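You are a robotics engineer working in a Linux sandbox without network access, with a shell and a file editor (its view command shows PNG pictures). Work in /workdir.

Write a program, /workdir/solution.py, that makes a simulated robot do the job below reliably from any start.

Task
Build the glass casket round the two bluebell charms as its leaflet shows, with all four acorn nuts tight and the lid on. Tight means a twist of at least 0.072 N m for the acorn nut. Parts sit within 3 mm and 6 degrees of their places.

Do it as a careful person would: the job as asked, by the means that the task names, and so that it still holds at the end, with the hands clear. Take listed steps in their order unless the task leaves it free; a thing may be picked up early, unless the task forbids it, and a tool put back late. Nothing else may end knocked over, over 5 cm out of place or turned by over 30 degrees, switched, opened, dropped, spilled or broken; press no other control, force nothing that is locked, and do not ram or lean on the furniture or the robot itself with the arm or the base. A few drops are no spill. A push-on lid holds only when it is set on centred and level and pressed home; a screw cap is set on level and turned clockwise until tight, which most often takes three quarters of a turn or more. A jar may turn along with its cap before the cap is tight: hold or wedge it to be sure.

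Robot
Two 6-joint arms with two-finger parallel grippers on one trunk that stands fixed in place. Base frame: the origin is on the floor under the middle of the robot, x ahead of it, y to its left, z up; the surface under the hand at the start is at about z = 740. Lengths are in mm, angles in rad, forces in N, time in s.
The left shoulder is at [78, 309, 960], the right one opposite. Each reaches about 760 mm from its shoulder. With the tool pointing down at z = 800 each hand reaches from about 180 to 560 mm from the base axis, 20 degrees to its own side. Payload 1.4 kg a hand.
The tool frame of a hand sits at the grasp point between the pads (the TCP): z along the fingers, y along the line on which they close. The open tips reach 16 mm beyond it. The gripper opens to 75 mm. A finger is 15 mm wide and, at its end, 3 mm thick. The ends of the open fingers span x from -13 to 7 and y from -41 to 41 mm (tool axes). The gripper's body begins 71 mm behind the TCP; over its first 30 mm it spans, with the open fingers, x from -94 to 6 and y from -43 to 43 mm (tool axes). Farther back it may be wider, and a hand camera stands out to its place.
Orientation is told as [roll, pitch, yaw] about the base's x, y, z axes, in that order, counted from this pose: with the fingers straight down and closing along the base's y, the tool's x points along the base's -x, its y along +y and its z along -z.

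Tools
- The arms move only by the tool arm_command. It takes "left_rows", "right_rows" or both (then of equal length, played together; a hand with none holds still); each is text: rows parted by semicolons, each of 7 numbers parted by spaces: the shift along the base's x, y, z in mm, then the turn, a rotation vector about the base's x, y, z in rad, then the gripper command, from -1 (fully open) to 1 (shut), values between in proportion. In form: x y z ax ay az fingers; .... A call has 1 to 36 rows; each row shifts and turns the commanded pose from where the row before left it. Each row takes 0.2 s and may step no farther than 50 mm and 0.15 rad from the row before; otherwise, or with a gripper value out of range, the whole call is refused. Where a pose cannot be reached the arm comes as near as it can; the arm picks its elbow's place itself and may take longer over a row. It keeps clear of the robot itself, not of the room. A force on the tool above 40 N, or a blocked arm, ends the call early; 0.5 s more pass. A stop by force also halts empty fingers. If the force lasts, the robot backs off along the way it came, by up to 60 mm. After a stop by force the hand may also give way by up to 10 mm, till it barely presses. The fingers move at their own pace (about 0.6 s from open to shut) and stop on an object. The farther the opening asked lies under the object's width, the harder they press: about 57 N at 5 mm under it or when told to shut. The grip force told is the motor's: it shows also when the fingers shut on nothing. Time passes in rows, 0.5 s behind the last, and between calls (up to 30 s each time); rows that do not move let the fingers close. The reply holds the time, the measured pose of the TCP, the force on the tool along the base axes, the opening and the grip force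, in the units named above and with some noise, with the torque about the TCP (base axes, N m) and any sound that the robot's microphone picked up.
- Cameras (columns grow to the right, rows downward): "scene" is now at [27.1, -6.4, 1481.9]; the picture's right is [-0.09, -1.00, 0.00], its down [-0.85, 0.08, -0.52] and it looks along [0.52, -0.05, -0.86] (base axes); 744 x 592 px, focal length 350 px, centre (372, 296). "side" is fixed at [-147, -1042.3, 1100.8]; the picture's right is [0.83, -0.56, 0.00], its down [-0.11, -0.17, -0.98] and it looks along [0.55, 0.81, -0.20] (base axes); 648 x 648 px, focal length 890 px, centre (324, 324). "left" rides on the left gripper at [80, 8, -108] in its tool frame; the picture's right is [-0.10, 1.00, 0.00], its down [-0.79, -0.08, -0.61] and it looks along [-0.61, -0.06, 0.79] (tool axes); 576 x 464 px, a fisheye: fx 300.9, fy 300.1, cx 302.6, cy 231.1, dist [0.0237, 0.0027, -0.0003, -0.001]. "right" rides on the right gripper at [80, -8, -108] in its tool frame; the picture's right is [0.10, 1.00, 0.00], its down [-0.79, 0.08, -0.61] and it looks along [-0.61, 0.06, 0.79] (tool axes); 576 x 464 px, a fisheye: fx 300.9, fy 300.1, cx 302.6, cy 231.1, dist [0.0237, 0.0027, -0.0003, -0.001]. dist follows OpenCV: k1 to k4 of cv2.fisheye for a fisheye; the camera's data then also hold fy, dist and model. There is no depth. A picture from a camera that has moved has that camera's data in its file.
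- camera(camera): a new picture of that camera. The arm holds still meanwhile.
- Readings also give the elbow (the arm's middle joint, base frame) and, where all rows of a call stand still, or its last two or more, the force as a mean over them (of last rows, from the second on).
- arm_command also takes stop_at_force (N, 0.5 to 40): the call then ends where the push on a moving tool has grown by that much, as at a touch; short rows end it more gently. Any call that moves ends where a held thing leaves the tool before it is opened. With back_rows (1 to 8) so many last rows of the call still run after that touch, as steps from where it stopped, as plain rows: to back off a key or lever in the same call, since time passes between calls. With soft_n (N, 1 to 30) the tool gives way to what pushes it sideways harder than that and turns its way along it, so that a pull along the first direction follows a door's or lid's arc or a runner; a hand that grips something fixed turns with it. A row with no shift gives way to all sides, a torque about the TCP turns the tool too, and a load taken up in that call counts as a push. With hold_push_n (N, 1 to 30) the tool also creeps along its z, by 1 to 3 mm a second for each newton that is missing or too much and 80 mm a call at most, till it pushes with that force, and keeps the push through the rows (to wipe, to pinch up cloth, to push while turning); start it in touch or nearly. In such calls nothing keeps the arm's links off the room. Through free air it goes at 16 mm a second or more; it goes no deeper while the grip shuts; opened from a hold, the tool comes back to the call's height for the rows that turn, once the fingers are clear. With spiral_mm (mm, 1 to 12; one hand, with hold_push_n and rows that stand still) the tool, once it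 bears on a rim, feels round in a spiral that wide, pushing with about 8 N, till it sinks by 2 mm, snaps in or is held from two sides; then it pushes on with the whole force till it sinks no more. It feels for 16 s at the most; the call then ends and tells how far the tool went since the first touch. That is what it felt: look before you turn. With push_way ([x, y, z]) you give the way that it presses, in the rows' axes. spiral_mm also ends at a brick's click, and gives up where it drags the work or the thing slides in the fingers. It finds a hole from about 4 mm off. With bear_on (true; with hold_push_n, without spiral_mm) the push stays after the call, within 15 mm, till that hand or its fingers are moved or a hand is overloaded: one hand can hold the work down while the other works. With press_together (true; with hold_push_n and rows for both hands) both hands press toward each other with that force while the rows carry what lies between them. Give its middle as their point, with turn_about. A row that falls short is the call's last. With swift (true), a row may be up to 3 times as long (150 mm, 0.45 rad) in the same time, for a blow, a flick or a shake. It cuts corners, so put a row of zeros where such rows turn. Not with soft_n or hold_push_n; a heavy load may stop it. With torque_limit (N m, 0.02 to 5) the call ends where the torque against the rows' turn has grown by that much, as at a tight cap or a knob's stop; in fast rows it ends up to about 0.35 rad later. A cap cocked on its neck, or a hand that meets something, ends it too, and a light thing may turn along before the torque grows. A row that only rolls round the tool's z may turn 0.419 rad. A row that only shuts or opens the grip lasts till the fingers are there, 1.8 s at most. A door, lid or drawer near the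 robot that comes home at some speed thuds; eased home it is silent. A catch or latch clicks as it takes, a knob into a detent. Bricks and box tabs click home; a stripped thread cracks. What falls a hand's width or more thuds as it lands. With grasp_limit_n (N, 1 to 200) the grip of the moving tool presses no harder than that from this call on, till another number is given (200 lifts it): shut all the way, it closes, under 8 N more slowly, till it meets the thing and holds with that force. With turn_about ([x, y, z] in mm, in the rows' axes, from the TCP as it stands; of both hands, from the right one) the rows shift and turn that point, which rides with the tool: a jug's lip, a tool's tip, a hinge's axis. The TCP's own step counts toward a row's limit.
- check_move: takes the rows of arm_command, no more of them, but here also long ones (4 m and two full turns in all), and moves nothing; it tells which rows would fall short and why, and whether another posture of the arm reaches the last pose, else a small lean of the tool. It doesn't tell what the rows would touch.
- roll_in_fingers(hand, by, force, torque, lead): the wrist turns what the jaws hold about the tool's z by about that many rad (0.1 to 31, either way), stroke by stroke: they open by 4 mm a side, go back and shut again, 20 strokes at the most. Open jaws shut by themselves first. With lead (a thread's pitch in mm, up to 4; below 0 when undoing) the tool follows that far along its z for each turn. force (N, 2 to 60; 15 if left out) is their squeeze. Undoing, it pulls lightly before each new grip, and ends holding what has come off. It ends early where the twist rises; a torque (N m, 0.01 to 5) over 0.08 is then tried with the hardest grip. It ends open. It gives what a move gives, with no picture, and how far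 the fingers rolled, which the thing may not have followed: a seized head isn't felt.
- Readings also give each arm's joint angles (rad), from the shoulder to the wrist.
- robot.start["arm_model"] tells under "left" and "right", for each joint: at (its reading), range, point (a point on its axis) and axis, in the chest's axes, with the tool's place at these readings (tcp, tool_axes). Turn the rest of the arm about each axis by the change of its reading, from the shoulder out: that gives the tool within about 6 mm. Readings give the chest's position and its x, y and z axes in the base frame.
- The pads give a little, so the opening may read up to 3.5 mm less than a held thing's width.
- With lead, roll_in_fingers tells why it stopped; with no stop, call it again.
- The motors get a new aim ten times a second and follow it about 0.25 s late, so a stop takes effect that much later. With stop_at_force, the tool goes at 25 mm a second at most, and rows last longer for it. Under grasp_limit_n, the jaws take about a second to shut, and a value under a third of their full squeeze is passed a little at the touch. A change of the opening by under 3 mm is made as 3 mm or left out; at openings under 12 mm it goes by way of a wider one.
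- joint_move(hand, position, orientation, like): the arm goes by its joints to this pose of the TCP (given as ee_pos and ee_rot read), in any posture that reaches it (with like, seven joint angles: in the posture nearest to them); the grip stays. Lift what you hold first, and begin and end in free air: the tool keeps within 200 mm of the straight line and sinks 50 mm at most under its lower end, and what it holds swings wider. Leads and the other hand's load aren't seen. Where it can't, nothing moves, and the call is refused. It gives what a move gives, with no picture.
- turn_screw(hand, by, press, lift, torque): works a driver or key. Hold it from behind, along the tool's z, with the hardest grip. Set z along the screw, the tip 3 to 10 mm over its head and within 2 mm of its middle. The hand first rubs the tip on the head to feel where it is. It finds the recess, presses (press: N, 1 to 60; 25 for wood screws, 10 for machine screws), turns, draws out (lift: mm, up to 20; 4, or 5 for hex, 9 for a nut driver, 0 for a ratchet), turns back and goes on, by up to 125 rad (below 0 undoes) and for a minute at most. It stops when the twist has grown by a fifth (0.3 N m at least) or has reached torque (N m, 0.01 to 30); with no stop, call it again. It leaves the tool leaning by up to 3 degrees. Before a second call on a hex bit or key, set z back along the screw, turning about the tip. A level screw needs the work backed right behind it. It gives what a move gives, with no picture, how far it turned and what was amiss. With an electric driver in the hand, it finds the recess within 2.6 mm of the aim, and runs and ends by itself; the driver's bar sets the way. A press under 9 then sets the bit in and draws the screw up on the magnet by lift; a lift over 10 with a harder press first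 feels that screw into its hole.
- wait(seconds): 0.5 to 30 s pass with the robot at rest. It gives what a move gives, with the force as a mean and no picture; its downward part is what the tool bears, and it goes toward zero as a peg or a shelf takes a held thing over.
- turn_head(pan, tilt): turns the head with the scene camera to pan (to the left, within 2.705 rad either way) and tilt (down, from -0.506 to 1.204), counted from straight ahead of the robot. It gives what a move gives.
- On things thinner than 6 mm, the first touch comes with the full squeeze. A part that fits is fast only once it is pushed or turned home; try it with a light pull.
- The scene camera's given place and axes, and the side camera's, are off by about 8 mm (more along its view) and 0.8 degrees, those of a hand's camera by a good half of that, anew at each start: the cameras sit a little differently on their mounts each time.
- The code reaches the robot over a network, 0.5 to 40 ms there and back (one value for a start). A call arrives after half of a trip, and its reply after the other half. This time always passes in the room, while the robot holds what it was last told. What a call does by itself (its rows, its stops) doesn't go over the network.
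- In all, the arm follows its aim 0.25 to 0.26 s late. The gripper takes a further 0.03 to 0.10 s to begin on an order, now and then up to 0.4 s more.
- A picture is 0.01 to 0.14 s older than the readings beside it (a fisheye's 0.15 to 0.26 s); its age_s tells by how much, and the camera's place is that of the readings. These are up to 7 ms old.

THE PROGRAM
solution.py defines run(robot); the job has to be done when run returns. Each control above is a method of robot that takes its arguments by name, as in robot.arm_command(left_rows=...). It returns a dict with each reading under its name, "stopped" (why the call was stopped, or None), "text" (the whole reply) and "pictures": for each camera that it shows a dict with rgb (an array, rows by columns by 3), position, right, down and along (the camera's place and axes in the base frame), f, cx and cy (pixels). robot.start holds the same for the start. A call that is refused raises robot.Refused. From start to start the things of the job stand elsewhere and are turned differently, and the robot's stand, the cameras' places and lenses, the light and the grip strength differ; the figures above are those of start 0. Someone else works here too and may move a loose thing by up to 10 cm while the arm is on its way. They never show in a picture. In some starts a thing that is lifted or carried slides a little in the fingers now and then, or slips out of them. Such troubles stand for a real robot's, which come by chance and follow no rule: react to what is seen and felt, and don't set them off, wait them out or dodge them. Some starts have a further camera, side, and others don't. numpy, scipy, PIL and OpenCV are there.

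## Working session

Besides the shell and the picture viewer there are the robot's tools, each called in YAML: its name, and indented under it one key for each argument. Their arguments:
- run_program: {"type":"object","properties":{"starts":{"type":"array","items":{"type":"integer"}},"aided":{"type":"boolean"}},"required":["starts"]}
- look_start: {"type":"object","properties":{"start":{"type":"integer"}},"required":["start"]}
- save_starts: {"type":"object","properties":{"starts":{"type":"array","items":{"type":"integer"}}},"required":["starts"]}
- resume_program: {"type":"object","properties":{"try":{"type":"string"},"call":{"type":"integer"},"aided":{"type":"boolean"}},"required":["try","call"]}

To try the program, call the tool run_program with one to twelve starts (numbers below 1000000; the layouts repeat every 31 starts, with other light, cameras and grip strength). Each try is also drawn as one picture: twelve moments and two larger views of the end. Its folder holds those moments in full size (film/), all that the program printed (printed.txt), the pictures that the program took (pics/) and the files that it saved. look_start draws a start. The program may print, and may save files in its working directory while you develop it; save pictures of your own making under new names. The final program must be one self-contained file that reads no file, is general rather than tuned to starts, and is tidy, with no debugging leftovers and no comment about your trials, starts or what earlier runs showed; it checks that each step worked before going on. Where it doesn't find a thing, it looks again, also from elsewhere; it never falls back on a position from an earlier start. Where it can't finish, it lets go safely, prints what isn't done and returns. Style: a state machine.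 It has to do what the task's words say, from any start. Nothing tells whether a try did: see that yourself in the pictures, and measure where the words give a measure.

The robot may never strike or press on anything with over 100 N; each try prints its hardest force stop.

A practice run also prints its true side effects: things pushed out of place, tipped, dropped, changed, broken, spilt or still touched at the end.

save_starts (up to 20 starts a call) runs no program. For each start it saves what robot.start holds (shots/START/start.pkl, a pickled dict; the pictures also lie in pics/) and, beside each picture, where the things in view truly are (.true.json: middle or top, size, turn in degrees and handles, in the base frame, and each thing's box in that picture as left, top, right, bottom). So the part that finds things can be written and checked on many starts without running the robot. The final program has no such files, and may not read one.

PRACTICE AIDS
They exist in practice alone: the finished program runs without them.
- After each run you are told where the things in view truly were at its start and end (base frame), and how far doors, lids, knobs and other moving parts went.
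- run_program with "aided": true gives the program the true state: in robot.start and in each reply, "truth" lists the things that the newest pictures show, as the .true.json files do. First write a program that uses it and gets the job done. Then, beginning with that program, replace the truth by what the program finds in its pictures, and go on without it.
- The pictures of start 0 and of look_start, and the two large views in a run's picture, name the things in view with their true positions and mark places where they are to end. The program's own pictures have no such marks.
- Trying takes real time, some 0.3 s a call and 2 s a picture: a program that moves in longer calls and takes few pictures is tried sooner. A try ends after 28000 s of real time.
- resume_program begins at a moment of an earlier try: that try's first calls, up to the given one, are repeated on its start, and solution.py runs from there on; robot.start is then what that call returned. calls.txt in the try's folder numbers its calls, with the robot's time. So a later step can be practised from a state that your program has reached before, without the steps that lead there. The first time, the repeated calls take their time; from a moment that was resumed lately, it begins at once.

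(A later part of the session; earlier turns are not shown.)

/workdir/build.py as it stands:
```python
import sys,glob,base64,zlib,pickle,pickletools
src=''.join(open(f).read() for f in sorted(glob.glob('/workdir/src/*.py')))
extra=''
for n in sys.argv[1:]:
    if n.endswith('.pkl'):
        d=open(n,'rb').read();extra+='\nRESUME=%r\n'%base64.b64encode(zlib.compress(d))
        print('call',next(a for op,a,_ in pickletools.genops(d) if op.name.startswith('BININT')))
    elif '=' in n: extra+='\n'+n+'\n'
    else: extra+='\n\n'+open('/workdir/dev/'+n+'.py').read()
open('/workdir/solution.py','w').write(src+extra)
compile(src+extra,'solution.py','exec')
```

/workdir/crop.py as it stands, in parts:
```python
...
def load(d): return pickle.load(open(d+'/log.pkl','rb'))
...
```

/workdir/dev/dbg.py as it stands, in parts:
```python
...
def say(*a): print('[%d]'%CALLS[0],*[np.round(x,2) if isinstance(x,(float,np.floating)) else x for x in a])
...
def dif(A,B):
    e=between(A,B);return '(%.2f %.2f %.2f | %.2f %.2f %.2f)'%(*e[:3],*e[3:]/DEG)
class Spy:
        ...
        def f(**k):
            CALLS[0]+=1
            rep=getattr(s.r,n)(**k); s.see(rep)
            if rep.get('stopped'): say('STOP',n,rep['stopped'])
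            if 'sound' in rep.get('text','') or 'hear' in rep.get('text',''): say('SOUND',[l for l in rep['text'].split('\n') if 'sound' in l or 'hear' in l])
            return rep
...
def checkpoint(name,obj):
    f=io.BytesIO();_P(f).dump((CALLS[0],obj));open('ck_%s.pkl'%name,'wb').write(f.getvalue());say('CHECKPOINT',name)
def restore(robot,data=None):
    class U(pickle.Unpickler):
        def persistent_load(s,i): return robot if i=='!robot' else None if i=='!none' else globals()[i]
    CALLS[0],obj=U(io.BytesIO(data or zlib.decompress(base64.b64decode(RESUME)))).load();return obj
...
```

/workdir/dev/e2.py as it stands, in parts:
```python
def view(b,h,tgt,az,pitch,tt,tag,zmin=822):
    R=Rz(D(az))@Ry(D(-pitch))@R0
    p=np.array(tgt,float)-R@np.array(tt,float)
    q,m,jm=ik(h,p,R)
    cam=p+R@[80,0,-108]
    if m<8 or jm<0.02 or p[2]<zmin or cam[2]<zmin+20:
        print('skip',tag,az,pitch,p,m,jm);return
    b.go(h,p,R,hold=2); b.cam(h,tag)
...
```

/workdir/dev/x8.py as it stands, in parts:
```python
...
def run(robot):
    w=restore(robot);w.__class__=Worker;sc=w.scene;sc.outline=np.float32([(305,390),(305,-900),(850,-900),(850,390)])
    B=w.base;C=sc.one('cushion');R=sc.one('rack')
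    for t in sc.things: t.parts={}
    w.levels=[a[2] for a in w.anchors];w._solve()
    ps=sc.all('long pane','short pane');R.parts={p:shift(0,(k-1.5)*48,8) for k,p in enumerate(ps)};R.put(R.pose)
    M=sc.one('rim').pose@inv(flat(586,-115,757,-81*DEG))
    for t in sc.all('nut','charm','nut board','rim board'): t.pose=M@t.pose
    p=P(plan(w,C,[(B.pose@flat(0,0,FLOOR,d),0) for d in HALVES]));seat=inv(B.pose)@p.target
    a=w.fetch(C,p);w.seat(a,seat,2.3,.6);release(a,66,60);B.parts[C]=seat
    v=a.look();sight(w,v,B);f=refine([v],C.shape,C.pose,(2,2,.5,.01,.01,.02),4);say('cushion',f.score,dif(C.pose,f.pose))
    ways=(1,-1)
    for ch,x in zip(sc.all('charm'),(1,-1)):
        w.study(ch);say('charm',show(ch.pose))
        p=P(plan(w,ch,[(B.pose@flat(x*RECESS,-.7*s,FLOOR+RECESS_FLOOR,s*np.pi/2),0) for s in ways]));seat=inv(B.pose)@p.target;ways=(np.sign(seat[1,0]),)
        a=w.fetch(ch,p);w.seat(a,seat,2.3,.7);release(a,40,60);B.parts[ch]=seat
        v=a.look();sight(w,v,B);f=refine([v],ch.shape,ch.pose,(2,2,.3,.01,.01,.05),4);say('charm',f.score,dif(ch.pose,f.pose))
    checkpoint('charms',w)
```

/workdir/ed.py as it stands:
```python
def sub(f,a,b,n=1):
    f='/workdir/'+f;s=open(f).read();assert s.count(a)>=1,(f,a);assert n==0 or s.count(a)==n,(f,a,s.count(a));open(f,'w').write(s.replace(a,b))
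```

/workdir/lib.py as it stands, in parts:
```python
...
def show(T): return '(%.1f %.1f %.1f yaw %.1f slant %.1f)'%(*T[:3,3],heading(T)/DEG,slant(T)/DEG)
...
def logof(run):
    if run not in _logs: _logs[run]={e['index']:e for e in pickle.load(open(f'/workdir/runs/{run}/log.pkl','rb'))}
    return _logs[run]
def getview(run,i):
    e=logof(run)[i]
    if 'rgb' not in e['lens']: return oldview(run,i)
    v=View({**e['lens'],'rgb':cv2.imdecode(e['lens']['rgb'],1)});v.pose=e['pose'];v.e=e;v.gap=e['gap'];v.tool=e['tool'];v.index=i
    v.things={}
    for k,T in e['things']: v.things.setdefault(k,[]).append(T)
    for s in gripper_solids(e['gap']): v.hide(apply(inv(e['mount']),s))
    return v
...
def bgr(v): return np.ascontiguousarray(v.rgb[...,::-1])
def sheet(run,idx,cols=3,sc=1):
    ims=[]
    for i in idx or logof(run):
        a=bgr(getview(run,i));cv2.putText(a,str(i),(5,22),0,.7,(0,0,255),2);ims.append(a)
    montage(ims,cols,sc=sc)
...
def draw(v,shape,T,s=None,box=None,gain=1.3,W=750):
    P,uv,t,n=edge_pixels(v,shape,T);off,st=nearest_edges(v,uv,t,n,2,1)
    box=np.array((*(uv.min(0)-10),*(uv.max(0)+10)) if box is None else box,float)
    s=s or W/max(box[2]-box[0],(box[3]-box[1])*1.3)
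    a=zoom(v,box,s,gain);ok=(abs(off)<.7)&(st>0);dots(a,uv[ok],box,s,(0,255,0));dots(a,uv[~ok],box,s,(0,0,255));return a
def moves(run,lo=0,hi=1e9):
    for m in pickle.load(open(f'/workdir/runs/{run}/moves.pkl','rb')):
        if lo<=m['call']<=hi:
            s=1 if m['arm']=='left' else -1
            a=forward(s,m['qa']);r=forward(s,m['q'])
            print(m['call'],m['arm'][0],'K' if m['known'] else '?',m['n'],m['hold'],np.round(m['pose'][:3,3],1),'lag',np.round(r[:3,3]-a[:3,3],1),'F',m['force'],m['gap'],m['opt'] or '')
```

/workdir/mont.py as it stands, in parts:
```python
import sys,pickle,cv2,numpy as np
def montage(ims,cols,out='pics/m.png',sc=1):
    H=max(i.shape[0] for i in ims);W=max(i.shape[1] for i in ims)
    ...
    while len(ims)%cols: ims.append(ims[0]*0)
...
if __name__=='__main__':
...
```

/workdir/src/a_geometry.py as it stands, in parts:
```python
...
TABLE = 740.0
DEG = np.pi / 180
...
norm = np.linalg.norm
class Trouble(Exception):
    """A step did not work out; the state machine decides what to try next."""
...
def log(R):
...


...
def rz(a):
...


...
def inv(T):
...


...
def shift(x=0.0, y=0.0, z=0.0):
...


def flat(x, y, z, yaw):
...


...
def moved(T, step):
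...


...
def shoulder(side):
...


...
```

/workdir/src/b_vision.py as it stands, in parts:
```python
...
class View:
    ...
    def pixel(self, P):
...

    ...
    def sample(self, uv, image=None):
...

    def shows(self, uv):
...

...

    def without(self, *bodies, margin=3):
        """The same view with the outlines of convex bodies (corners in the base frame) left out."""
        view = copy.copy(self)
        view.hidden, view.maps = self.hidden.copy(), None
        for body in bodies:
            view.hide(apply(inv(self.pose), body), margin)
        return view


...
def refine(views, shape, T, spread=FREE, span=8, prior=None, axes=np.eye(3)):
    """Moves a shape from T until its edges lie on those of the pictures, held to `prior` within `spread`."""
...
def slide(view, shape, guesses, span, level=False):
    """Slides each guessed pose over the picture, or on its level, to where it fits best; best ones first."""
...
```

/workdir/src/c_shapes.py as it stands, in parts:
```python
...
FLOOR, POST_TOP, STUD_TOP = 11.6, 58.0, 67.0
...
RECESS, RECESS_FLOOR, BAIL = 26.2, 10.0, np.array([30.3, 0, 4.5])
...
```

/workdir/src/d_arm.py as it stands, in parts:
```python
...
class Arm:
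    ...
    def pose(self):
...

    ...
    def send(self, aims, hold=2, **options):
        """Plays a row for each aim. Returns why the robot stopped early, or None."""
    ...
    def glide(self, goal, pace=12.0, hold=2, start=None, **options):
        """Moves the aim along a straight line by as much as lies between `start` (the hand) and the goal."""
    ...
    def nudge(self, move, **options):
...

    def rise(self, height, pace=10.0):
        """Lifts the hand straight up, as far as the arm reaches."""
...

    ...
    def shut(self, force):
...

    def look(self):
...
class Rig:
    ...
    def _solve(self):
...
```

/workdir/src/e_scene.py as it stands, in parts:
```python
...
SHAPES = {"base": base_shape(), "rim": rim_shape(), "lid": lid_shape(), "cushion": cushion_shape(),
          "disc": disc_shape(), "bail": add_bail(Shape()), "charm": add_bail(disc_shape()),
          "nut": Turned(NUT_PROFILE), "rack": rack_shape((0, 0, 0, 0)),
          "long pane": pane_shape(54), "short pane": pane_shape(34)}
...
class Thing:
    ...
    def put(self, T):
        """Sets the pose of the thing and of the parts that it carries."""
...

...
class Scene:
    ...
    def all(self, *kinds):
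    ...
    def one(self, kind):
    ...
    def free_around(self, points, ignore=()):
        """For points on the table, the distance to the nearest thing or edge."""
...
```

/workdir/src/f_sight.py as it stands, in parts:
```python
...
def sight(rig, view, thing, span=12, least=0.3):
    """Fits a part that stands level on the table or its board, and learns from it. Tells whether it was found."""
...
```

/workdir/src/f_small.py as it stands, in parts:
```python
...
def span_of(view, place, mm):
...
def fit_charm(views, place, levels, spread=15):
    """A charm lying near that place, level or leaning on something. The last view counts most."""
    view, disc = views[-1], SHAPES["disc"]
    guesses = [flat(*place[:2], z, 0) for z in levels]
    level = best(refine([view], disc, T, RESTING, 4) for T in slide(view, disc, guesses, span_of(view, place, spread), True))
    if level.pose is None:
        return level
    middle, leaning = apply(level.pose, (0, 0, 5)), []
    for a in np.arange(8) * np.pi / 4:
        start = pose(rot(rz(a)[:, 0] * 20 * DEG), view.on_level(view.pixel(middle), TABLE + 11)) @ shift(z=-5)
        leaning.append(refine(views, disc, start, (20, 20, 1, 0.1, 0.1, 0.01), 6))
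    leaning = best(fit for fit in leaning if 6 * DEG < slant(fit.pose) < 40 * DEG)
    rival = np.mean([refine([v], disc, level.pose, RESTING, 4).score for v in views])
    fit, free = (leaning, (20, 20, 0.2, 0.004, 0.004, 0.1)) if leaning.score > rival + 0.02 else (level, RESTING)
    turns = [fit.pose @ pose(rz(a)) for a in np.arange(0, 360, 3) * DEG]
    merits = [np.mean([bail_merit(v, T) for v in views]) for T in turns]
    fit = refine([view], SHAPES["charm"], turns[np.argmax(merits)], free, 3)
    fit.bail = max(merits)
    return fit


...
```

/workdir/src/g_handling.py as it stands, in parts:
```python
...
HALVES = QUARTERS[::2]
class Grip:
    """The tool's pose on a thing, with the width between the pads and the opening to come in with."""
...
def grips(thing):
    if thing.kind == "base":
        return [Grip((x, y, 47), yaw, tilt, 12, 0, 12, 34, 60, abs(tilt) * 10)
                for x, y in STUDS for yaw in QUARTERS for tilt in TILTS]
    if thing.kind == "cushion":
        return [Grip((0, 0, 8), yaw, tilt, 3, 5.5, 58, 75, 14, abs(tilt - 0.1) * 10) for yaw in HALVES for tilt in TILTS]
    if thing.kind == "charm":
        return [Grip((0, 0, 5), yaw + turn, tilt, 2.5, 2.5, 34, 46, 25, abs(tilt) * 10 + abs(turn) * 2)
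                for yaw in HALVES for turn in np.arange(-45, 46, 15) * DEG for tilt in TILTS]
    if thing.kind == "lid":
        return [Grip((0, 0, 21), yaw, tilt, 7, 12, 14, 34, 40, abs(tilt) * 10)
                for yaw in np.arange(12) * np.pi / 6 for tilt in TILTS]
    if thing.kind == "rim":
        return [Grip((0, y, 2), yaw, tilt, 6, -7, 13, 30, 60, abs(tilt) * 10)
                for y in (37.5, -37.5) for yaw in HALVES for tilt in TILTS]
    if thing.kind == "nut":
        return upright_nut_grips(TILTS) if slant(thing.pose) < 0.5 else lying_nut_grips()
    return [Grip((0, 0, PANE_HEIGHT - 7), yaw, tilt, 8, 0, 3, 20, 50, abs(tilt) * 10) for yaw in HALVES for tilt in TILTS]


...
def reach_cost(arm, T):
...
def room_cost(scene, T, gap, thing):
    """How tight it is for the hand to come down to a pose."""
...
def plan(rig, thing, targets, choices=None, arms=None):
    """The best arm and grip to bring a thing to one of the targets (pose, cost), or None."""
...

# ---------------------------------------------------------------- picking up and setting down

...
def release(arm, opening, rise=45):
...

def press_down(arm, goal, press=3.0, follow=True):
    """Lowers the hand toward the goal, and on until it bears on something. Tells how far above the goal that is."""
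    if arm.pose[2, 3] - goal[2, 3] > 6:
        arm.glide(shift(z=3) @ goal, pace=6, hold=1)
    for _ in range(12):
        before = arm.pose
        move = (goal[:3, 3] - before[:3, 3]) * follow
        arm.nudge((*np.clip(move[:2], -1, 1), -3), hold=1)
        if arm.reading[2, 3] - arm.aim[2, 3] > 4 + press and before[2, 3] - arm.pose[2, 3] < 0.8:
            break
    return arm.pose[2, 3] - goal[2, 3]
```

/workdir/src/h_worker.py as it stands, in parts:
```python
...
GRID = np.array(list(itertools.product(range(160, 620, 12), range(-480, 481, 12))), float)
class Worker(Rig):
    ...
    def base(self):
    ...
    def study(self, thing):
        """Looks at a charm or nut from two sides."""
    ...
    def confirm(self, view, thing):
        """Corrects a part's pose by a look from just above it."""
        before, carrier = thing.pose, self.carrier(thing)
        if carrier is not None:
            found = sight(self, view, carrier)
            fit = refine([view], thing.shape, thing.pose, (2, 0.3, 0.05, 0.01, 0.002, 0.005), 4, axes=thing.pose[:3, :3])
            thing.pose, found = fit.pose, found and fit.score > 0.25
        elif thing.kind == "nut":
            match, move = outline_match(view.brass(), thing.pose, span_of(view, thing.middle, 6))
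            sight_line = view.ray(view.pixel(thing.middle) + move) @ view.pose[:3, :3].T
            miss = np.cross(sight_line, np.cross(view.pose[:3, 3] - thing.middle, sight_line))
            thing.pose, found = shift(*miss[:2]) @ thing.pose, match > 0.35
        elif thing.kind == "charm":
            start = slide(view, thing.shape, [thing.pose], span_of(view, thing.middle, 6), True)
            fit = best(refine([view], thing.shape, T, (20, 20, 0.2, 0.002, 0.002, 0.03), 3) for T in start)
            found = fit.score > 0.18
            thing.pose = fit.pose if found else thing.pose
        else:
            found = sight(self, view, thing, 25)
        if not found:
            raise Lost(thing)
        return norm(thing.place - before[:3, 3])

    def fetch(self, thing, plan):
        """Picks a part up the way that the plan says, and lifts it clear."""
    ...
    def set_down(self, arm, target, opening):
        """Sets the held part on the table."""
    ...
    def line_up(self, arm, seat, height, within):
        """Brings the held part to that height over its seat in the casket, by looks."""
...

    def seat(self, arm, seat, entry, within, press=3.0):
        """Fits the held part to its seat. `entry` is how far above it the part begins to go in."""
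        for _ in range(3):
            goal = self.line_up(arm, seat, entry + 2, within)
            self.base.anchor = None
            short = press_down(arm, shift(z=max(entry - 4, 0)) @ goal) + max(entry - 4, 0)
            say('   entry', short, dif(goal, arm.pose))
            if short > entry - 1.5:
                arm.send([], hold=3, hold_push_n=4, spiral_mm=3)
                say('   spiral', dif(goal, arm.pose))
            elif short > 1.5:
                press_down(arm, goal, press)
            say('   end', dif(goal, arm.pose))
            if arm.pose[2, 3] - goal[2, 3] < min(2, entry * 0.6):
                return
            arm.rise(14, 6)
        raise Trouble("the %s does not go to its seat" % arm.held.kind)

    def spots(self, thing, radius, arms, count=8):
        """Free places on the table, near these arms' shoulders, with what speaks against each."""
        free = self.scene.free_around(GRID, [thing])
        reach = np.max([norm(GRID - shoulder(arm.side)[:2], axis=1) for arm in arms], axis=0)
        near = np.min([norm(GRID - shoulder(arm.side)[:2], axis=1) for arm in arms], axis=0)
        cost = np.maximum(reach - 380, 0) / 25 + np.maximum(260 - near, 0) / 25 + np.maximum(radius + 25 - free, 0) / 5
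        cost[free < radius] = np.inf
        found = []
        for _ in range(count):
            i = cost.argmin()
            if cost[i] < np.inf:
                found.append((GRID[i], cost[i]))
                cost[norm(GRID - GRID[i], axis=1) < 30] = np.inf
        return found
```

```bash
cd /workdir
python3 - <<'E'
from ed import sub
sub('src/g_handling.py','''# ---------------------------------------------------------------- picking up''','''def endings(rig, thing, targets, choices, count=30):
    """The best ways to hold a thing at the targets: (cost, arm, grip)."""
    ways = sorted(((grip.cost + extra + reach_cost(arm, target @ grip.pose), arm, grip, target)
                   for arm, grip, (target, extra) in itertools.product(rig.arms, choices, targets)), key=lambda way: way[0])
    found = []
    for cost, arm, grip, target in ways:
        if cost == np.inf or len(found) == count:
            break
        cost += room_cost(rig.scene, target @ grip.pose, grip.width + 6, thing)
        if cost < np.inf:
            found.append((cost, arm, grip))
    return found


def onward_cost(ways, T):
    return min((cost + reach_cost(arm, T @ grip.pose) for cost, arm, grip in ways), default=np.inf)


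# ---------------------------------------------------------------- picking up''')
s=open('src/h_worker.py').read()
s=s[:s.index('    def spots(')]+'''    def spots(self, thing, radius, count=24):
        """Free places on the table that lie well for the arms, with what speaks against each."""
        free = self.scene.free_around(GRID, [thing])
        near, far = np.sort([norm(GRID - shoulder(arm.side)[:2], axis=1) for arm in self.arms], axis=0)
        cost = (np.maximum(near - 380, 0) + np.maximum(260 - near, 0)) / 25 + np.maximum(far - 400, 0) / 150
        cost += np.maximum(radius + 20 - free, 0) / 5
        cost[free < radius] = np.inf
        found = []
        for _ in range(count):
            i = cost.argmin()
            if cost[i] < np.inf:
                found.append((GRID[i], cost[i]))
                cost[norm(GRID - GRID[i], axis=1) < 30] = np.inf
        return found

    def resting_poses(self, thing, radius, ways, lay):
        """Poses on the table from which one of the ways leads on, with their costs."""
        poses = [(lay(spot, yaw), cost) for spot, cost in self.spots(thing, radius) for yaw in np.arange(12) * np.pi / 6]
        poses = [(T, cost + onward_cost(ways, T)) for T, cost in poses]
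        return sorted((entry for entry in poses if entry[1] < np.inf), key=lambda entry: entry[1])

    def shift_to(self, thing, chosen):
        self.set_down(self.fetch(thing, chosen), chosen.target, chosen.grip.opening)
'''
open('src/h_worker.py','w').write(s)
E
cat > dev/x9.py <<'E'
def P(p): say('plan',p.arm.name,'tilt',p.grip.tilt/DEG,'cost',p.cost,show(p.target));return p
@guarded
def run(robot):
    w=restore(robot);w.__class__=Worker;sc=w.scene;sc.outline=np.float32([(305,390),(305,-900),(850,-900),(850,390)])
    B=w.base;C=sc.one('cushion');R=sc.one('rack')
    for t in sc.things: t.parts={}
    w.levels=[a[2] for a in w.anchors];w._solve()
    ps=sc.all('long pane','short pane');R.parts={p:shift(0,(k-1.5)*48,8) for k,p in enumerate(ps)};R.put(R.pose)
    M=sc.one('rim').pose@inv(flat(586,-115,757,-81*DEG))
    for t in sc.all('nut','charm','nut board','rim board'): t.pose=M@t.pose
    p=P(plan(w,C,[(B.pose@flat(0,0,FLOOR,d),0) for d in HALVES]));seat=inv(B.pose)@p.target
    a=w.fetch(C,p);w.seat(a,seat,2.3,.6);release(a,66,60);B.parts[C]=seat
    checkpoint('cushion',w)
    ways=(1,-1)
    for ch,x in zip(sc.all('charm'),(1,-1)):
        T=[(B.pose@flat(x*RECESS,-.7*s,FLOOR+RECESS_FLOOR,s*np.pi/2),0) for s in ways]
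        for _ in range(3):
            w.study(ch);say('charm',show(ch.pose));t0=time.time()
            p=plan(w,ch,T)
            if p and p.cost<10: break
            p=P(plan(w,ch,w.resting_poses(ch,36,endings(w,ch,T,grips(ch)),lambda s,y:flat(*s,TABLE,y))));say(time.time()-t0)
            w.shift_to(ch,p)
        P(p);seat=inv(B.pose)@p.target;ways=(np.sign(seat[1,0]),)
        a=w.fetch(ch,p);w.seat(a,seat,2.3,.7);release(a,40,60);B.parts[ch]=seat
        v=a.look();sight(w,v,B);f=refine([v],ch.shape,ch.pose,(2,2,.3,.01,.01,.05),4);say('charm',f.score,dif(ch.pose,f.pose))
    checkpoint('charms',w)
E
python3 build.py dbg x9 runs/013_start3/ck_base.pkl QUIET=True
```

```text
call 63
```

resume_program:
  try: "013_start3"
  call: 63
  aided: true

```text
start 3: the program ran to its end; ended at 283 s after 85 calls; force stops 0; side effects: none; picture: runs/021_start3/film.png
truly, at the start (base frame, mm): casket base middle [569.0, 60.0, 773.0], turned 93.0 degrees; velvet cushion middle [460.0, 72.0, 746.0], turned 80.0 degrees; bluebell charm middle [715.0, -251.0, 746.0], turned 82.0 degrees; bluebell charm middle [660.0, -382.0, 746.0], turned 86.0 degrees; long pane middle [509.0, 225.0, 771.0], turned -100.0 degrees; short pane middle [462.0, 233.0, 771.0], turned -100.0 degrees; long pane middle [414.0, 241.0, 771.0], turned -100.0 degrees; short pane middle [367.0, 249.0, 771.0], turned -100.0 degrees; casket rim middle [586.0, -115.0, 759.0], turned -81.0 degrees; casket lid middle [398.0, -65.0, 753.0], turned 165.0 degrees; acorn nut middle [422.0, -248.0, 754.0], turned 59.0 degrees; acorn nut middle [353.0, -335.0, 747.0], turned 147.0 degrees; acorn nut middle [492.0, -306.0, 746.0], turned -142.0 degrees; acorn nut middle [530.0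, -209.0, 749.0], turned 82.0 degrees; acorn board middle [514.0, -260.0, 744.0], turned -92.0 degrees; fluted bead middle [460.0, -395.0, 752.0], turned 0.0 degrees
truly, at the end (base frame, mm): casket base middle [361.0, 66.0, 773.0], turned 96.0 degrees; velvet cushion middle [361.0, 65.0, 758.0], turned -84.0 degrees; bluebell charm middle [364.0, 96.0, 768.0], turned -62.0 degrees; bluebell charm middle [660.0, -382.0, 746.0], turned 86.0 degrees; long pane middle [509.0, 225.0, 771.0], turned -100.0 degrees; short pane middle [462.0, 233.0, 771.0], turned -100.0 degrees; long pane middle [414.0, 241.0, 771.0], turned -100.0 degrees; short pane middle [367.0, 249.0, 771.0], turned -100.0 degrees; casket rim middle [586.0, -115.0, 759.0], turned -81.0 degrees; casket lid middle [398.0, -65.0, 753.0], turned 165.0 degrees; acorn nut middle [422.0, -248.0, 754.0], turned 59.0 degrees; acorn nut middle [353.0, -335.0, 747.0], turned 147.0 degrees; acorn nut middle [492.0, -306.0, 746.0], turned -142.0 degrees; acorn nut middle [530.0, -209.0, 749.0], turned 82.0 degrees; barrel bead middle [570.0, -395.0, 756.0], turned 0.0 degrees; fluted bead middle [570.0, -445.0, 752.0], turned 0.0 degrees
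[63] plan left tilt 5.0 cost 0.25 (360.4 83.8 751.6 yaw -85.5 slant 0.0)
[76]    hold cushion 0.4 101 (0.53 0.08 -1.64 | 0.34 0.08 -0.28)
[76]    miss [ -1.28  -1.45 -17.2 ] [-0.18 -0.16 -0.81]
[87]    hold cushion 0.42 101 (0.13 -0.10 -0.22 | 0.06 0.21 0.04)
[87]    miss [-1.75 -0.66 -1.63] [-0.31 -0.1   0.12]
[94]    hold cushion 0.4 101 (0.08 0.01 -0.12 | -0.04 0.09 -0.12)
[94]    miss [0.38 0.21 0.73] [-0.01  0.09 -0.24]
[99]    entry 0.07 (0.20 -0.49 0.07 | -0.37 -0.61 0.25)
[99]    end (0.20 -0.49 0.07 | -0.37 -0.61 0.25)
[101] CHECKPOINT cushion
[106] charm (728.4 -235.3 740.0 yaw -176.0 slant 0.0)
[106] plan right tilt 45.0 cost 25.82 (364.0 -144.0 740.0 yaw 120.0 slant 0.0)
[106] 0.92
[118]    down 0.69
[124] charm (364.9 -145.5 740.0 yaw 109.4 slant 0.0)
[124] plan right tilt 0.0 cost 9.86 (357.6 109.6 763.2 yaw 4.5 slant 0.0)
[134]    hold charm 0.39 62 (-0.76 0.02 -0.03 | -0.06 0.04 0.26)
[134]    miss [  0.1    0.95 -17.81] [-0.11  0.35  0.97]
[137]    hold charm 0.32 62 (-0.27 -0.02 -0.01 | 0.15 0.03 0.03)
[137]    miss [ 0.27 -0.01  0.29] [ 0.06  0.25 -0.26]
[140]    entry 1.82 (1.32 2.23 1.82 | 0.64 -0.78 0.28)
[141]    spiral (0.76 -1.46 -0.15 | 4.50 -4.00 1.94)
[141]    end (0.76 -1.46 -0.15 | 4.50 -4.00 1.94)
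[145] charm 0.26 (0.50 0.03 0.09 | -0.02 0.18 -1.26)
Traceback (most recent call last):
  File "solution.py", line 1637, in run
    try: f(Spy(robot))
         ~^^^^^^^^^^^^
  File "solution.py", line 1674, in run
    w.study(ch);say('charm',show(ch.pose));t0=time.time()
    ~~~~~~~^^^^
  File "solution.py", line 1439, in study
    self.fit_small(views, thing, 25 if len(views) == 1 else 8)
    ~~~~~~~~~~~~~~^^^^^^^^^^^^^^^^^^^^^^^^^^^^^^^^^^^^^^^^^^^^
  File "solution.py", line 1446, in fit_small
    raise Lost(thing)
<run_path>.Lost: the charm is not where it was
Traceback (most recent call last):
  File "solution.py", line 1637, in run
    try: f(Spy(robot))
         ~^^^^^^^^^^^^
  File "solution.py", line 1674, in run
    w.study(ch);say('charm',show(ch.pose));t0=time.time()
    ~~~~~~~^^^^
  File "solution.py", line 1439, in study
    self.fit_small(views, thing, 25 if len(views) == 1 else 8)
    ~~~~~~~~~~~~~~^^^^^^^^^^^^^^^^^^^^^^^^^^^^^^^^^^^^^^^^^^^^
  File "solution.py", line 1446, in fit_small
    raise Lost(thing)
<run_path>.Lost: the charm is not where it was

[148] real time 159.82
```

```bash
cd /workdir; python3 - <<'E'
from lib import *
r='021_start3'
print(list(logof(r)))
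moves(r,100,150)
sheet(r,[108,126,134,137,145,148])
E
grep -n "bluebell\|moving\|went" runs/021_start3/*.txt | head -5 | cut -c1-300
```

```text
[65, 76, 87, 94, 104, 106, 108, 122, 124, 126, 134, 137, 145, 148]
100 l K 0 2 [361.4  81.9 775.5] lag [ 3.  -1.6  8.2] F [ 0.5 -0.6  1.8] 65.7 
101 l K 8 1 [358.8  84.2 836.5] lag [ 0.3  0.6 -4.2] F [ 0.4 -0.7 -0.3] 65.7 
102 l K 21 2 [232.9 470.  967.4] lag [ 2.4  0.1 -2.6] F [0.4 1.2 0.8] 65.7 
103 r K 21 2 [ 684.8 -249.4  790.2] lag [-1.3 -1.3  2.1] F [-1.8 -0.2  0.4] 75.0 
105 r K 6 2 [ 693.3 -240.5  789.1] lag [ 0.  -0.1  1. ] F [0.9 0.2 0.1] 75.0 
107 r K 1 2 [ 712.1 -238.6  790.9] lag [ 0.7 -0.5  3.9] F [-1.9 -0.7  1.1] 46.0 
109 r K 6 1 [ 720.7 -237.1  760.4] lag [ 1.8 -1.6  2.3] F [ 8.6  0.7 -1.5] 46.0 
110 r K 1 1 [ 719.6 -236.1  758.4] lag [ 1.9 -1.7  1.6] F [-0.2 -0.2  0.3] 46.0 
111 r K 1 0 [ 719.  -235.6  758.3] lag [ 1.3 -1.2 -0.1] F [-7.  -0.6  0.8] 46.0 
112 r K 0 2 [ 719.1 -235.5  758.8] lag [ 1.4 -1.1  0.4] F [-1.1 -0.2 -0.4] 32.5 {'grasp_limit_n': 25}
113 r K 7 1 [ 707.7 -236.1  785.4] lag [-2.1 -0.8 -8.3] F [ 0.5 -0.9 -1.7] 32.5 
114 r K 1 1 [ 710.9 -235.2  791.1] lag [-2.4  0.1 -6. ] F [-3.5  0.2  0. ] 32.5 
115 r K 27 2 [ 360.6 -136.4  784.8] lag [1.  0.  0.9] F [-0.6  0.4  0.8] 32.5 
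116 r K 7 1 [ 358.9 -135.8  761.3] lag [ 0.7 -0.1  0.4] F [ 0.1 -2.1  0.8] 32.5 
117 r K 1 1 [ 358.6 -136.3  759.6] lag [ 0.1 -0.8  1.7] F [-0.9 -0.6  1.5] 32.5 
118 r K 1 1 [ 359.  -136.2  759.5] lag [-0.1 -1.3  4.6] F [-1.5 -2.1  2.5] 32.5 
119 r K 0 2 [ 359.5 -135.8  757.3] lag [ 0.4 -1.   2.4] F [-1.7 -1.5  1.5] 45.4 
120 r K 7 1 [ 358.1 -135.8  803.8] lag [-1.  -0.8 -3.5] F [ 0.8  0.4 -0.7] 45.4 
121 r K 23 2 [ 361.8 -145.5  799.4] lag [-1.7 -1.5 -2.2] F [-0.1  0.7 -0.5] 45.4 
123 r K 16 2 [ 363.7 -144.7  799.2] lag [-0.8 -0.2 -1.7] F [ 0.6  0.8 -1.3] 45.4 
125 r K 12 2 [ 364.4 -146.9  785.5] lag [-0.2 -1.  -1.8] F [1.2 0.4 0.1] 45.4 
127 r K 2 1 [ 366.4 -146.5  766.1] lag [ 0.9 -0.9  1.8] F [-0.4 -0.1  0.5] 45.4 
128 r K 1 1 [ 364.6 -147.1  759.6] lag [ 0.1 -0.8  2.1] F [0.8 0.2 0.7] 45.4 
129 r K 1 0 [ 363.5 -147.9  759.3] lag [-0.8 -2.2 -0.3] F [-0.5 -0.2 -2.7] 45.4 
130 r K 0 2 [ 363.6 -147.6  759.1] lag [-1.  -1.3 -0.5] F [-0.1  0.1 -0.3] 32.9 {'grasp_limit_n': 25}
131 r K 7 1 [ 362.3 -147.6  789.7] lag [-2.3 -1.2 -4.3] F [ 0.6 -0.4 -0.9] 32.9 
133 r K 69 2 [356.8 109.3 804.3] lag [ 0.8 -0.1  3.7] F [-0.1 -0.5  0.1] 32.9 
135 r K 6 1 [356.8 110.8 786. ] lag [0.7 0.1 2.6] F [1.2 1.9 1.5] 32.9 
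136 r K 0 1 [356.8 110.9 786. ] lag [0.7 0.1 2.6] F [1.  0.5 0.5] 32.9 
138 r K 1 1 [357.5 111.9 784.9] lag [1.3 0.8 4.6] F [0.9 2.1 2. ] 32.9 
139 r K 1 1 [358.6 113.1 783.8] lag [2.8 2.9 6.5] F [0.8 1.1 2. ] 32.9 
140 r K 1 1 [358.4 113.3 783.6] lag [3.9 3.9 9.3] F [2.1 2.2 2.9] 32.9 
141 r ? 0 3 [357.9 109.6 781.7] lag [0. 0. 8.] F [-1.7  1.7  5.1] 32.9 {'hold_push_n': 4, 'spiral_mm': 3}
142 r ? 0 2 [358.5 110.3 782.2] lag [0.5 0.8 8.5] F [-0.2  2.6  4.5] 39.6 
143 r ? 8 1 [341.5  82.6 821.4] lag [-16.7 -27.7 -24.8] F [ 0.3  0.4 -0.9] 39.8 
144 r ? 6 1 [358.8 109.5 844.5] lag [-16.4 -28.5 -22.4] F [-0.9 -0.9 -0.1] 39.8 
147 r K 27 2 [ 640.9 -367.4  798. ] lag [-0.4  1.5  3.7] F [ 1.1 -0.5  0.8] 39.8 
```

View /workdir/pics/m.png

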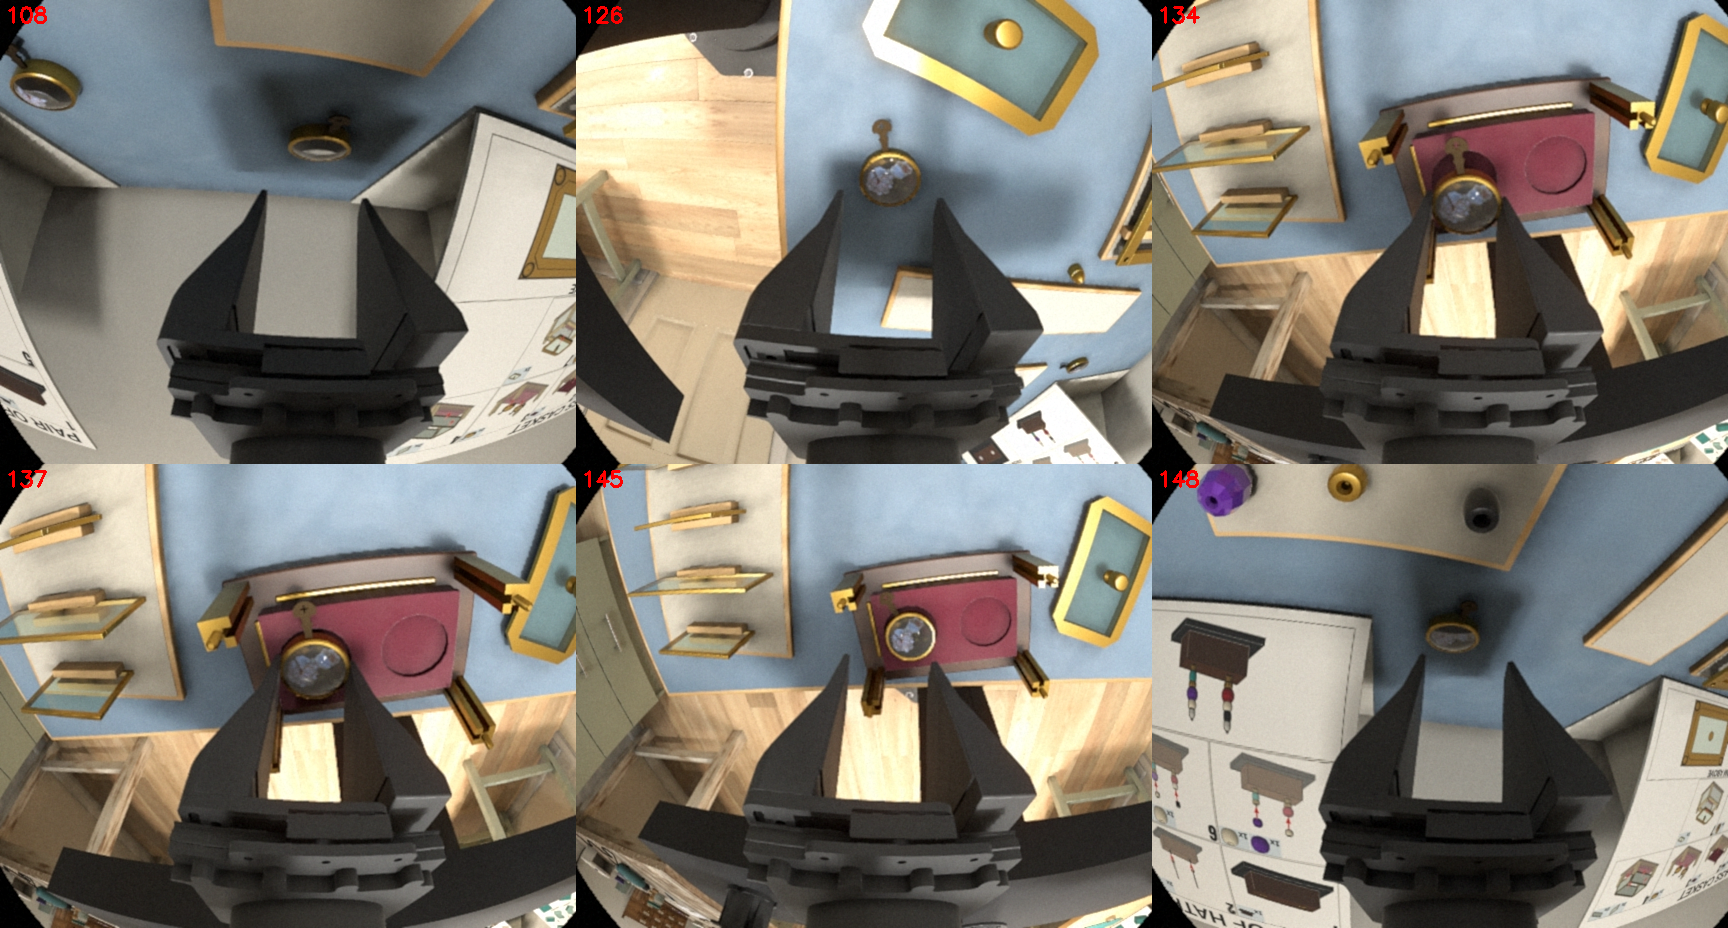

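```bash
cd /workdir; python3 - <<'E'
from lib import *
v=getview('021_start3',148);T=v.things['charm'][1];print(show(T),v.pixel(T[:3,3]))
def lit(view,place):
    x,y=np.round(view.pixel(place)).astype(int);r=span_of(view,place,35)
    m=np.median(view.image[max(y-r,0):y+r,max(x-r,0):x+r].mean(2)[view.hidden[max(y-r,0):y+r,max(x-r,0):x+r]==0]);print('median',m)
    w=copy.copy(view);w.image=view.image*np.clip(130/m,1,4);w.maps=None;return w
ims=[]
for w in(v,lit(v,T[:3,3])):
    f=fit_charm([w],T[:3,3],[740],25);print(f.score,show(f.pose),f.bail);ims.append(draw(w,SHAPES['charm'],f.pose,gain=2))
montage(ims,2)
E
```

```text
(667.1 -365.8 740.0 yaw 177.4 slant 0.0) [307.06 156.51]
median 52.29034
0.18813226468357258 (669.0 -369.1 746.2 yaw -170.4 slant 21.2) 0.19149534
0.3755415382814734 (676.9 -367.3 740.0 yaw 177.4 slant 0.0) 0.37662837
```

View /workdir/pics/m.png

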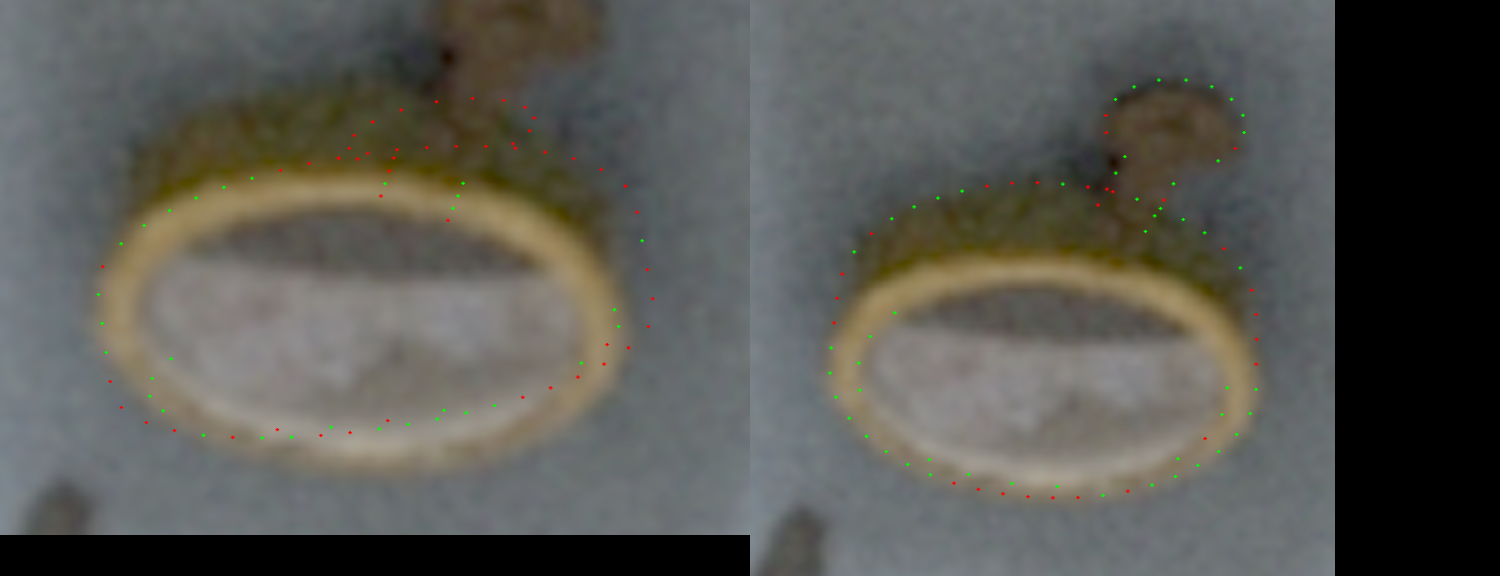

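```bash
cd /workdir; python3 - <<'E'
from ed import sub
sub('src/b_vision.py','''    def without(''','''    def lit(self, place, radius=35.0):
        """The same view, brightened so that the surroundings of that place are of middling brightness."""
        a = np.arange(60) * 2.4
        uv = self.pixel(place + radius * np.sqrt(a / a[-1])[:, None] * np.c_[np.cos(a), np.sin(a), 0 * a])
        uv, view = uv[self.shows(uv)], copy.copy(self)
        if len(uv):
            gain = np.clip(130 / (np.median(self.sample(uv[None]).mean(2)) + 1), 1, 4)
            view.image, view.maps = self.image * np.float32(gain), None
        return view

    def without(''')
sub('src/f_small.py','''    view, disc = views[-1], SHAPES["disc"]
''','''    views = [view.lit(place) for view in views]
    view, disc = views[-1], SHAPES["disc"]
''')
sub('src/g_handling.py','Grip((0, 0, 5), yaw + turn, tilt, 2.5, 2.5, 34','Grip((0, 0, 5.5), yaw + turn, tilt, 2, 3.3, 34')
sub('src/h_worker.py','''            start = slide(view, thing.shape,''','''            view = view.lit(thing.place)
            start = slide(view, thing.shape,''')
s=open('src/h_worker.py').read()
i,j=s.index('    def seat('),s.index('    def spots(')
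s=s[:i]+'''    def lay_in(self, arm, seat, within):
        """Lowers the held part into a shallow seat."""
        goal = self.line_up(arm, seat, 4.5, within)
        self.base.anchor = None
        say('   lay', press_down(arm, goal, 0), dif(goal, arm.pose))

    def insert(self, arm, seat, entry, within, press=3.0):
        """Slides the held part to its seat. `entry` is how far above it the part begins to go in."""
        for _ in range(4):
            goal = self.line_up(arm, seat, entry + 2.5, within)
            self.base.anchor, inside = None, shift(z=entry - 3) @ goal
            short = press_down(arm, inside, 1, beyond=1)
            say('   entry', short, dif(inside, arm.pose))
            for radius in (2.0, 3.5):
                if short > 0.5:
                    wiggle(arm, radius)
                    short = press_down(arm, inside, 2, beyond=1, follow=False)
                    say('   wiggle', short, dif(inside, arm.pose))
            if short <= 0.5:
                short = press_down(arm, goal, press)
                say('   end', short, dif(goal, arm.pose))
                if short < 2:
                    return
            arm.rise(entry + 14 + goal[2, 3] - arm.pose[2, 3], 6)
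        raise Trouble("the %s does not go to its seat" % arm.held.kind)

'''+s[j:]
open('src/h_worker.py','w').write(s)
s=open('src/g_handling.py').read()
s=s[:s.index('def press_down')]+'''def press_down(arm, goal, press=3.0, beyond=8.0, follow=True):
    """Lowers the hand until it bears on something or is beyond the goal. Tells how far above the goal it ends."""
    if arm.pose[2, 3] - goal[2, 3] > 9:
        arm.glide(shift(z=4) @ goal, pace=6, hold=1)
    for _ in range(12):
        before, lag = arm.pose, arm.reading[2, 3] - arm.aim[2, 3]
        move = (goal[:3, 3] - before[:3, 3]) * (follow and lag < 4)
        arm.nudge((*np.clip(move[:2], -0.7, 0.7), -2.5), hold=1)
        bears = arm.reading[2, 3] - arm.aim[2, 3] > 4.5 + press and before[2, 3] - arm.pose[2, 3] < 0.8
        if bears or arm.pose[2, 3] < goal[2, 3] - beyond:
            break
    return arm.pose[2, 3] - goal[2, 3]


def wiggle(arm, radius):
    """Works the hand round in a small spiral and back to its middle, keeping its push."""
    u = np.arange(1, 25) / 24
    size, angle = radius * np.minimum(np.sqrt(u / 0.7), (1 - u) / 0.3), 8 * np.pi * u
    arm.send([moved(arm.aim, np.array([r * np.cos(a), r * np.sin(a), 0, 0, 0, r / 300 * np.sin(2.3 * a)]))
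              for r, a in zip(size, angle)], hold=1)
'''
open('src/g_handling.py','w').write(s)
E
cat > dev/x10.py <<'E'
def P(p): say('plan',p.arm.name,'tilt',p.grip.tilt/DEG,'cost',p.cost,show(p.target));return p
@guarded
def run(robot):
    w=restore(robot);sc=w.scene;B=w.base;R=sc.one('rack')
    free=[flat(0,s*37,FLOOR,0) for s in(1,-1)],[flat(s*57,0,FLOOR,np.pi/2) for s in(1,-1)]
    for pane in list(R.parts):
        F=free[pane.kind=='short pane']
        p=P(plan(w,pane,[(B.pose@T@pose(rz(d)),0) for T in F for d in HALVES]));seat=inv(B.pose)@p.target
        F[:]=[T for T in F if norm(T[:3,3]-seat[:3,3])>5]
        a=w.fetch(pane,p);w.insert(a,seat,POST_TOP-FLOOR,.5);release(a,12);B.parts[pane]=seat
    checkpoint('panes',w)
    rim=sc.one('rim')
    p=P(plan(w,rim,[(B.pose@flat(0,0,POST_TOP,d),0) for d in HALVES]));seat=inv(B.pose)@p.target
    a=w.fetch(rim,p);w.insert(a,seat,STUD_TOP-POST_TOP,.6);release(a,24);B.parts[rim]=seat
    a.look();checkpoint('rim',w)
E
python3 build.py dbg x10 runs/021_start3/ck_cushion.pkl QUIET=True
```

```text
call 101
```

resume_program:
  try: "021_start3"
  call: 101
  aided: true

```text
start 3: the program ran to its end; ended at 388 s after 180 calls; force stops 0; side effects: none; picture: runs/022_start3/film.png
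truly, at the start (base frame, mm): casket base middle [569.0, 60.0, 773.0], turned 93.0 degrees; velvet cushion middle [460.0, 72.0, 746.0], turned 80.0 degrees; bluebell charm middle [715.0, -251.0, 746.0], turned 82.0 degrees; bluebell charm middle [660.0, -382.0, 746.0], turned 86.0 degrees; long pane middle [509.0, 225.0, 771.0], turned -100.0 degrees; short pane middle [462.0, 233.0, 771.0], turned -100.0 degrees; long pane middle [414.0, 241.0, 771.0], turned -100.0 degrees; short pane middle [367.0, 249.0, 771.0], turned -100.0 degrees; casket rim middle [586.0, -115.0, 759.0], turned -81.0 degrees; casket lid middle [398.0, -65.0, 753.0], turned 165.0 degrees; acorn nut middle [422.0, -248.0, 754.0], turned 59.0 degrees; acorn nut middle [353.0, -335.0, 747.0], turned 147.0 degrees; acorn nut middle [492.0, -306.0, 746.0], turned -142.0 degrees; acorn nut middle [530.0, -209.0, 749.0], turned 82.0 degrees; acorn board middle [514.0, -260.0, 744.0], turned -92.0 degrees; fluted bead middle [460.0, -395.0, 752.0], turned 0.0 degrees
truly, at the end (base frame, mm): casket base middle [365.0, 72.0, 773.0], turned 92.0 degrees; velvet cushion middle [365.0, 72.0, 758.0], turned -87.0 degrees; bluebell charm middle [715.0, -251.0, 746.0], turned 82.0 degrees; bluebell charm middle [660.0, -382.0, 746.0], turned 86.0 degrees; long pane middle [403.0, 73.0, 775.0], turned -87.0 degrees; short pane middle [368.0, 15.0, 775.0], turned 2.0 degrees; long pane middle [329.0, 71.0, 775.0], turned -88.0 degrees; short pane middle [363.0, 129.0, 775.0], turned 2.0 degrees; casket rim middle [586.0, -115.0, 759.0], turned -81.0 degrees; casket lid middle [398.0, -65.0, 753.0], turned 165.0 degrees; acorn nut middle [422.0, -248.0, 754.0], turned 59.0 degrees; acorn nut middle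 [353.0, -335.0, 747.0], turned 147.0 degrees; acorn nut middle [492.0, -306.0, 746.0], turned -142.0 degrees; acorn nut middle [530.0, -209.0, 749.0], turned 82.0 degrees; pane board middle [438.0, 237.0, 750.0], turned -99.0 degrees; rim board middle [586.0, -115.0, 748.0], turned -81.0 degrees
t tilt 0.0 cost 0.03 (355.9 140.3 753.2 yaw 4.5 slant 0.0)
[111]    miss [ -1.92  -0.41 -17.6 ] [0.1  0.25 0.01]
[118]    miss [-0.64  0.32  1.76] [-0.19  0.05  0.07]
[128]    miss [ 0.55 -1.12  0.14] [ 0.09 -0.05  0.14]
[138]    miss [0.46 0.74 0.61] [ 0.06 -0.03  0.32]
[151]    entry -1.04 (0.01 0.10 -1.04 | -0.36 -0.46 -0.23)
[157]    end -1.96 (-0.16 -0.17 -1.96 | 0.06 0.02 0.13)
[159] plan left tilt 0.0 cost 0.0 (323.1 81.1 752.4 yaw -85.2 slant 0.0)
[169]    miss [ -2.52  -0.73 -15.33] [0.16 0.07 0.36]
[173]    miss [-0.44 -0.13 -0.09] [ 0.02  0.1  -0.02]
[176]    entry -2.32 (-0.02 0.06 -2.32 | 0.24 0.07 -0.02)
[181]    end 0.49 (0.33 -0.18 0.49 | 0.26 -0.10 0.06)
[183] plan left tilt 0.0 cost 0.03 (365.0 26.9 752.7 yaw 5.2 slant 0.0)
[193]    miss [ -2.44  -3.59 -18.23] [0.09 0.22 0.43]
[204]    miss [ 0.43 -1.49  1.6 ] [-0.4  -0.24 -0.45]
[214]    miss [-1.03  0.54 -0.74] [ 0.1   0.15 -0.12]
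[218]    miss [ 0.67 -0.54  0.81] [-0.07 -0.13  0.05]
[232]    entry -1.15 (0.03 0.07 -1.15 | -0.31 -0.04 -0.04)
[237]    end 0.3 (0.55 -0.16 0.30 | -0.12 -0.21 0.12)
[239] plan left tilt 0.0 cost 0.0 (396.0 85.6 752.3 yaw -84.6 slant 0.0)
[250]    miss [ -2.18  -0.15 -15.68] [ 0.13  0.07 -0.01]
[255]    miss [ 0.52 -0.97  1.22] [-0.17 -0.04 -0.17]
[261]    miss [ 0.13 -0.98  0.66] [-0.17 -0.15 -0.06]
[268]    miss [ 0.24 -0.84 -0.88] [ 0.02  0.13 -0.51]
[274]    entry -1.08 (0.24 -0.21 -1.08 | 0.07 0.06 -0.09)
[279]    end -0.16 (0.18 -0.91 -0.16 | -0.21 -0.11 -0.38)
[281] CHECKPOINT panes
Traceback (most recent call last):
  File "solution.py", line 1666, in run
    try: f(Spy(robot))
         ~^^^^^^^^^^^^
  File "solution.py", line 1698, in run
    p=P(plan(w,rim,[(B.pose@flat(0,0,POST_TOP,d),0) for d in HALVES]));seat=inv(B.pose)@p.target
  File "solution.py", line 1686, in P
    def P(p): say('plan',p.arm.name,'tilt',p.grip.tilt/DEG,'cost',p.cost,show(p.target));return p
                         ^^^^^
AttributeError: 'NoneType' object has no attribute 'arm'
Traceback (most recent call last):
  File "solution.py", line 1666, in run
    try: f(Spy(robot))
         ~^^^^^^^^^^^^
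  File "solution.py", line 1698, in run
    p=P(plan(w,rim,[(B.pose@flat(0,0,POST_TOP,d),0) for d in HALVES]));seat=inv(B.pose)@p.target
  File "solution.py", line 1686, in P
    def P(p): say('plan',p.arm.name,'tilt',p.grip.tilt/DEG,'cost',p.cost,show(p.target));return p
                         ^^^^^
AttributeError: 'NoneType' object has no attribute 'arm'

[281] real time 359.74
```

```bash
cd /workdir; python3 - <<'E'
from lib import *
r='012_start3'
L=logof(r);ims=[]
for i in L:
    v=getview(r,i)
    if v.e['arm']=='right':
        T=pickle.load(open(f'runs/{r}/log.pkl','rb'))[-1] if 0 else None
        a=bgr(v);cv2.putText(a,str(i),(5,22),0,.7,(0,0,255),2);ims.append(a)
montage(ims[:9],3)
E
```

```text
(no output)
```

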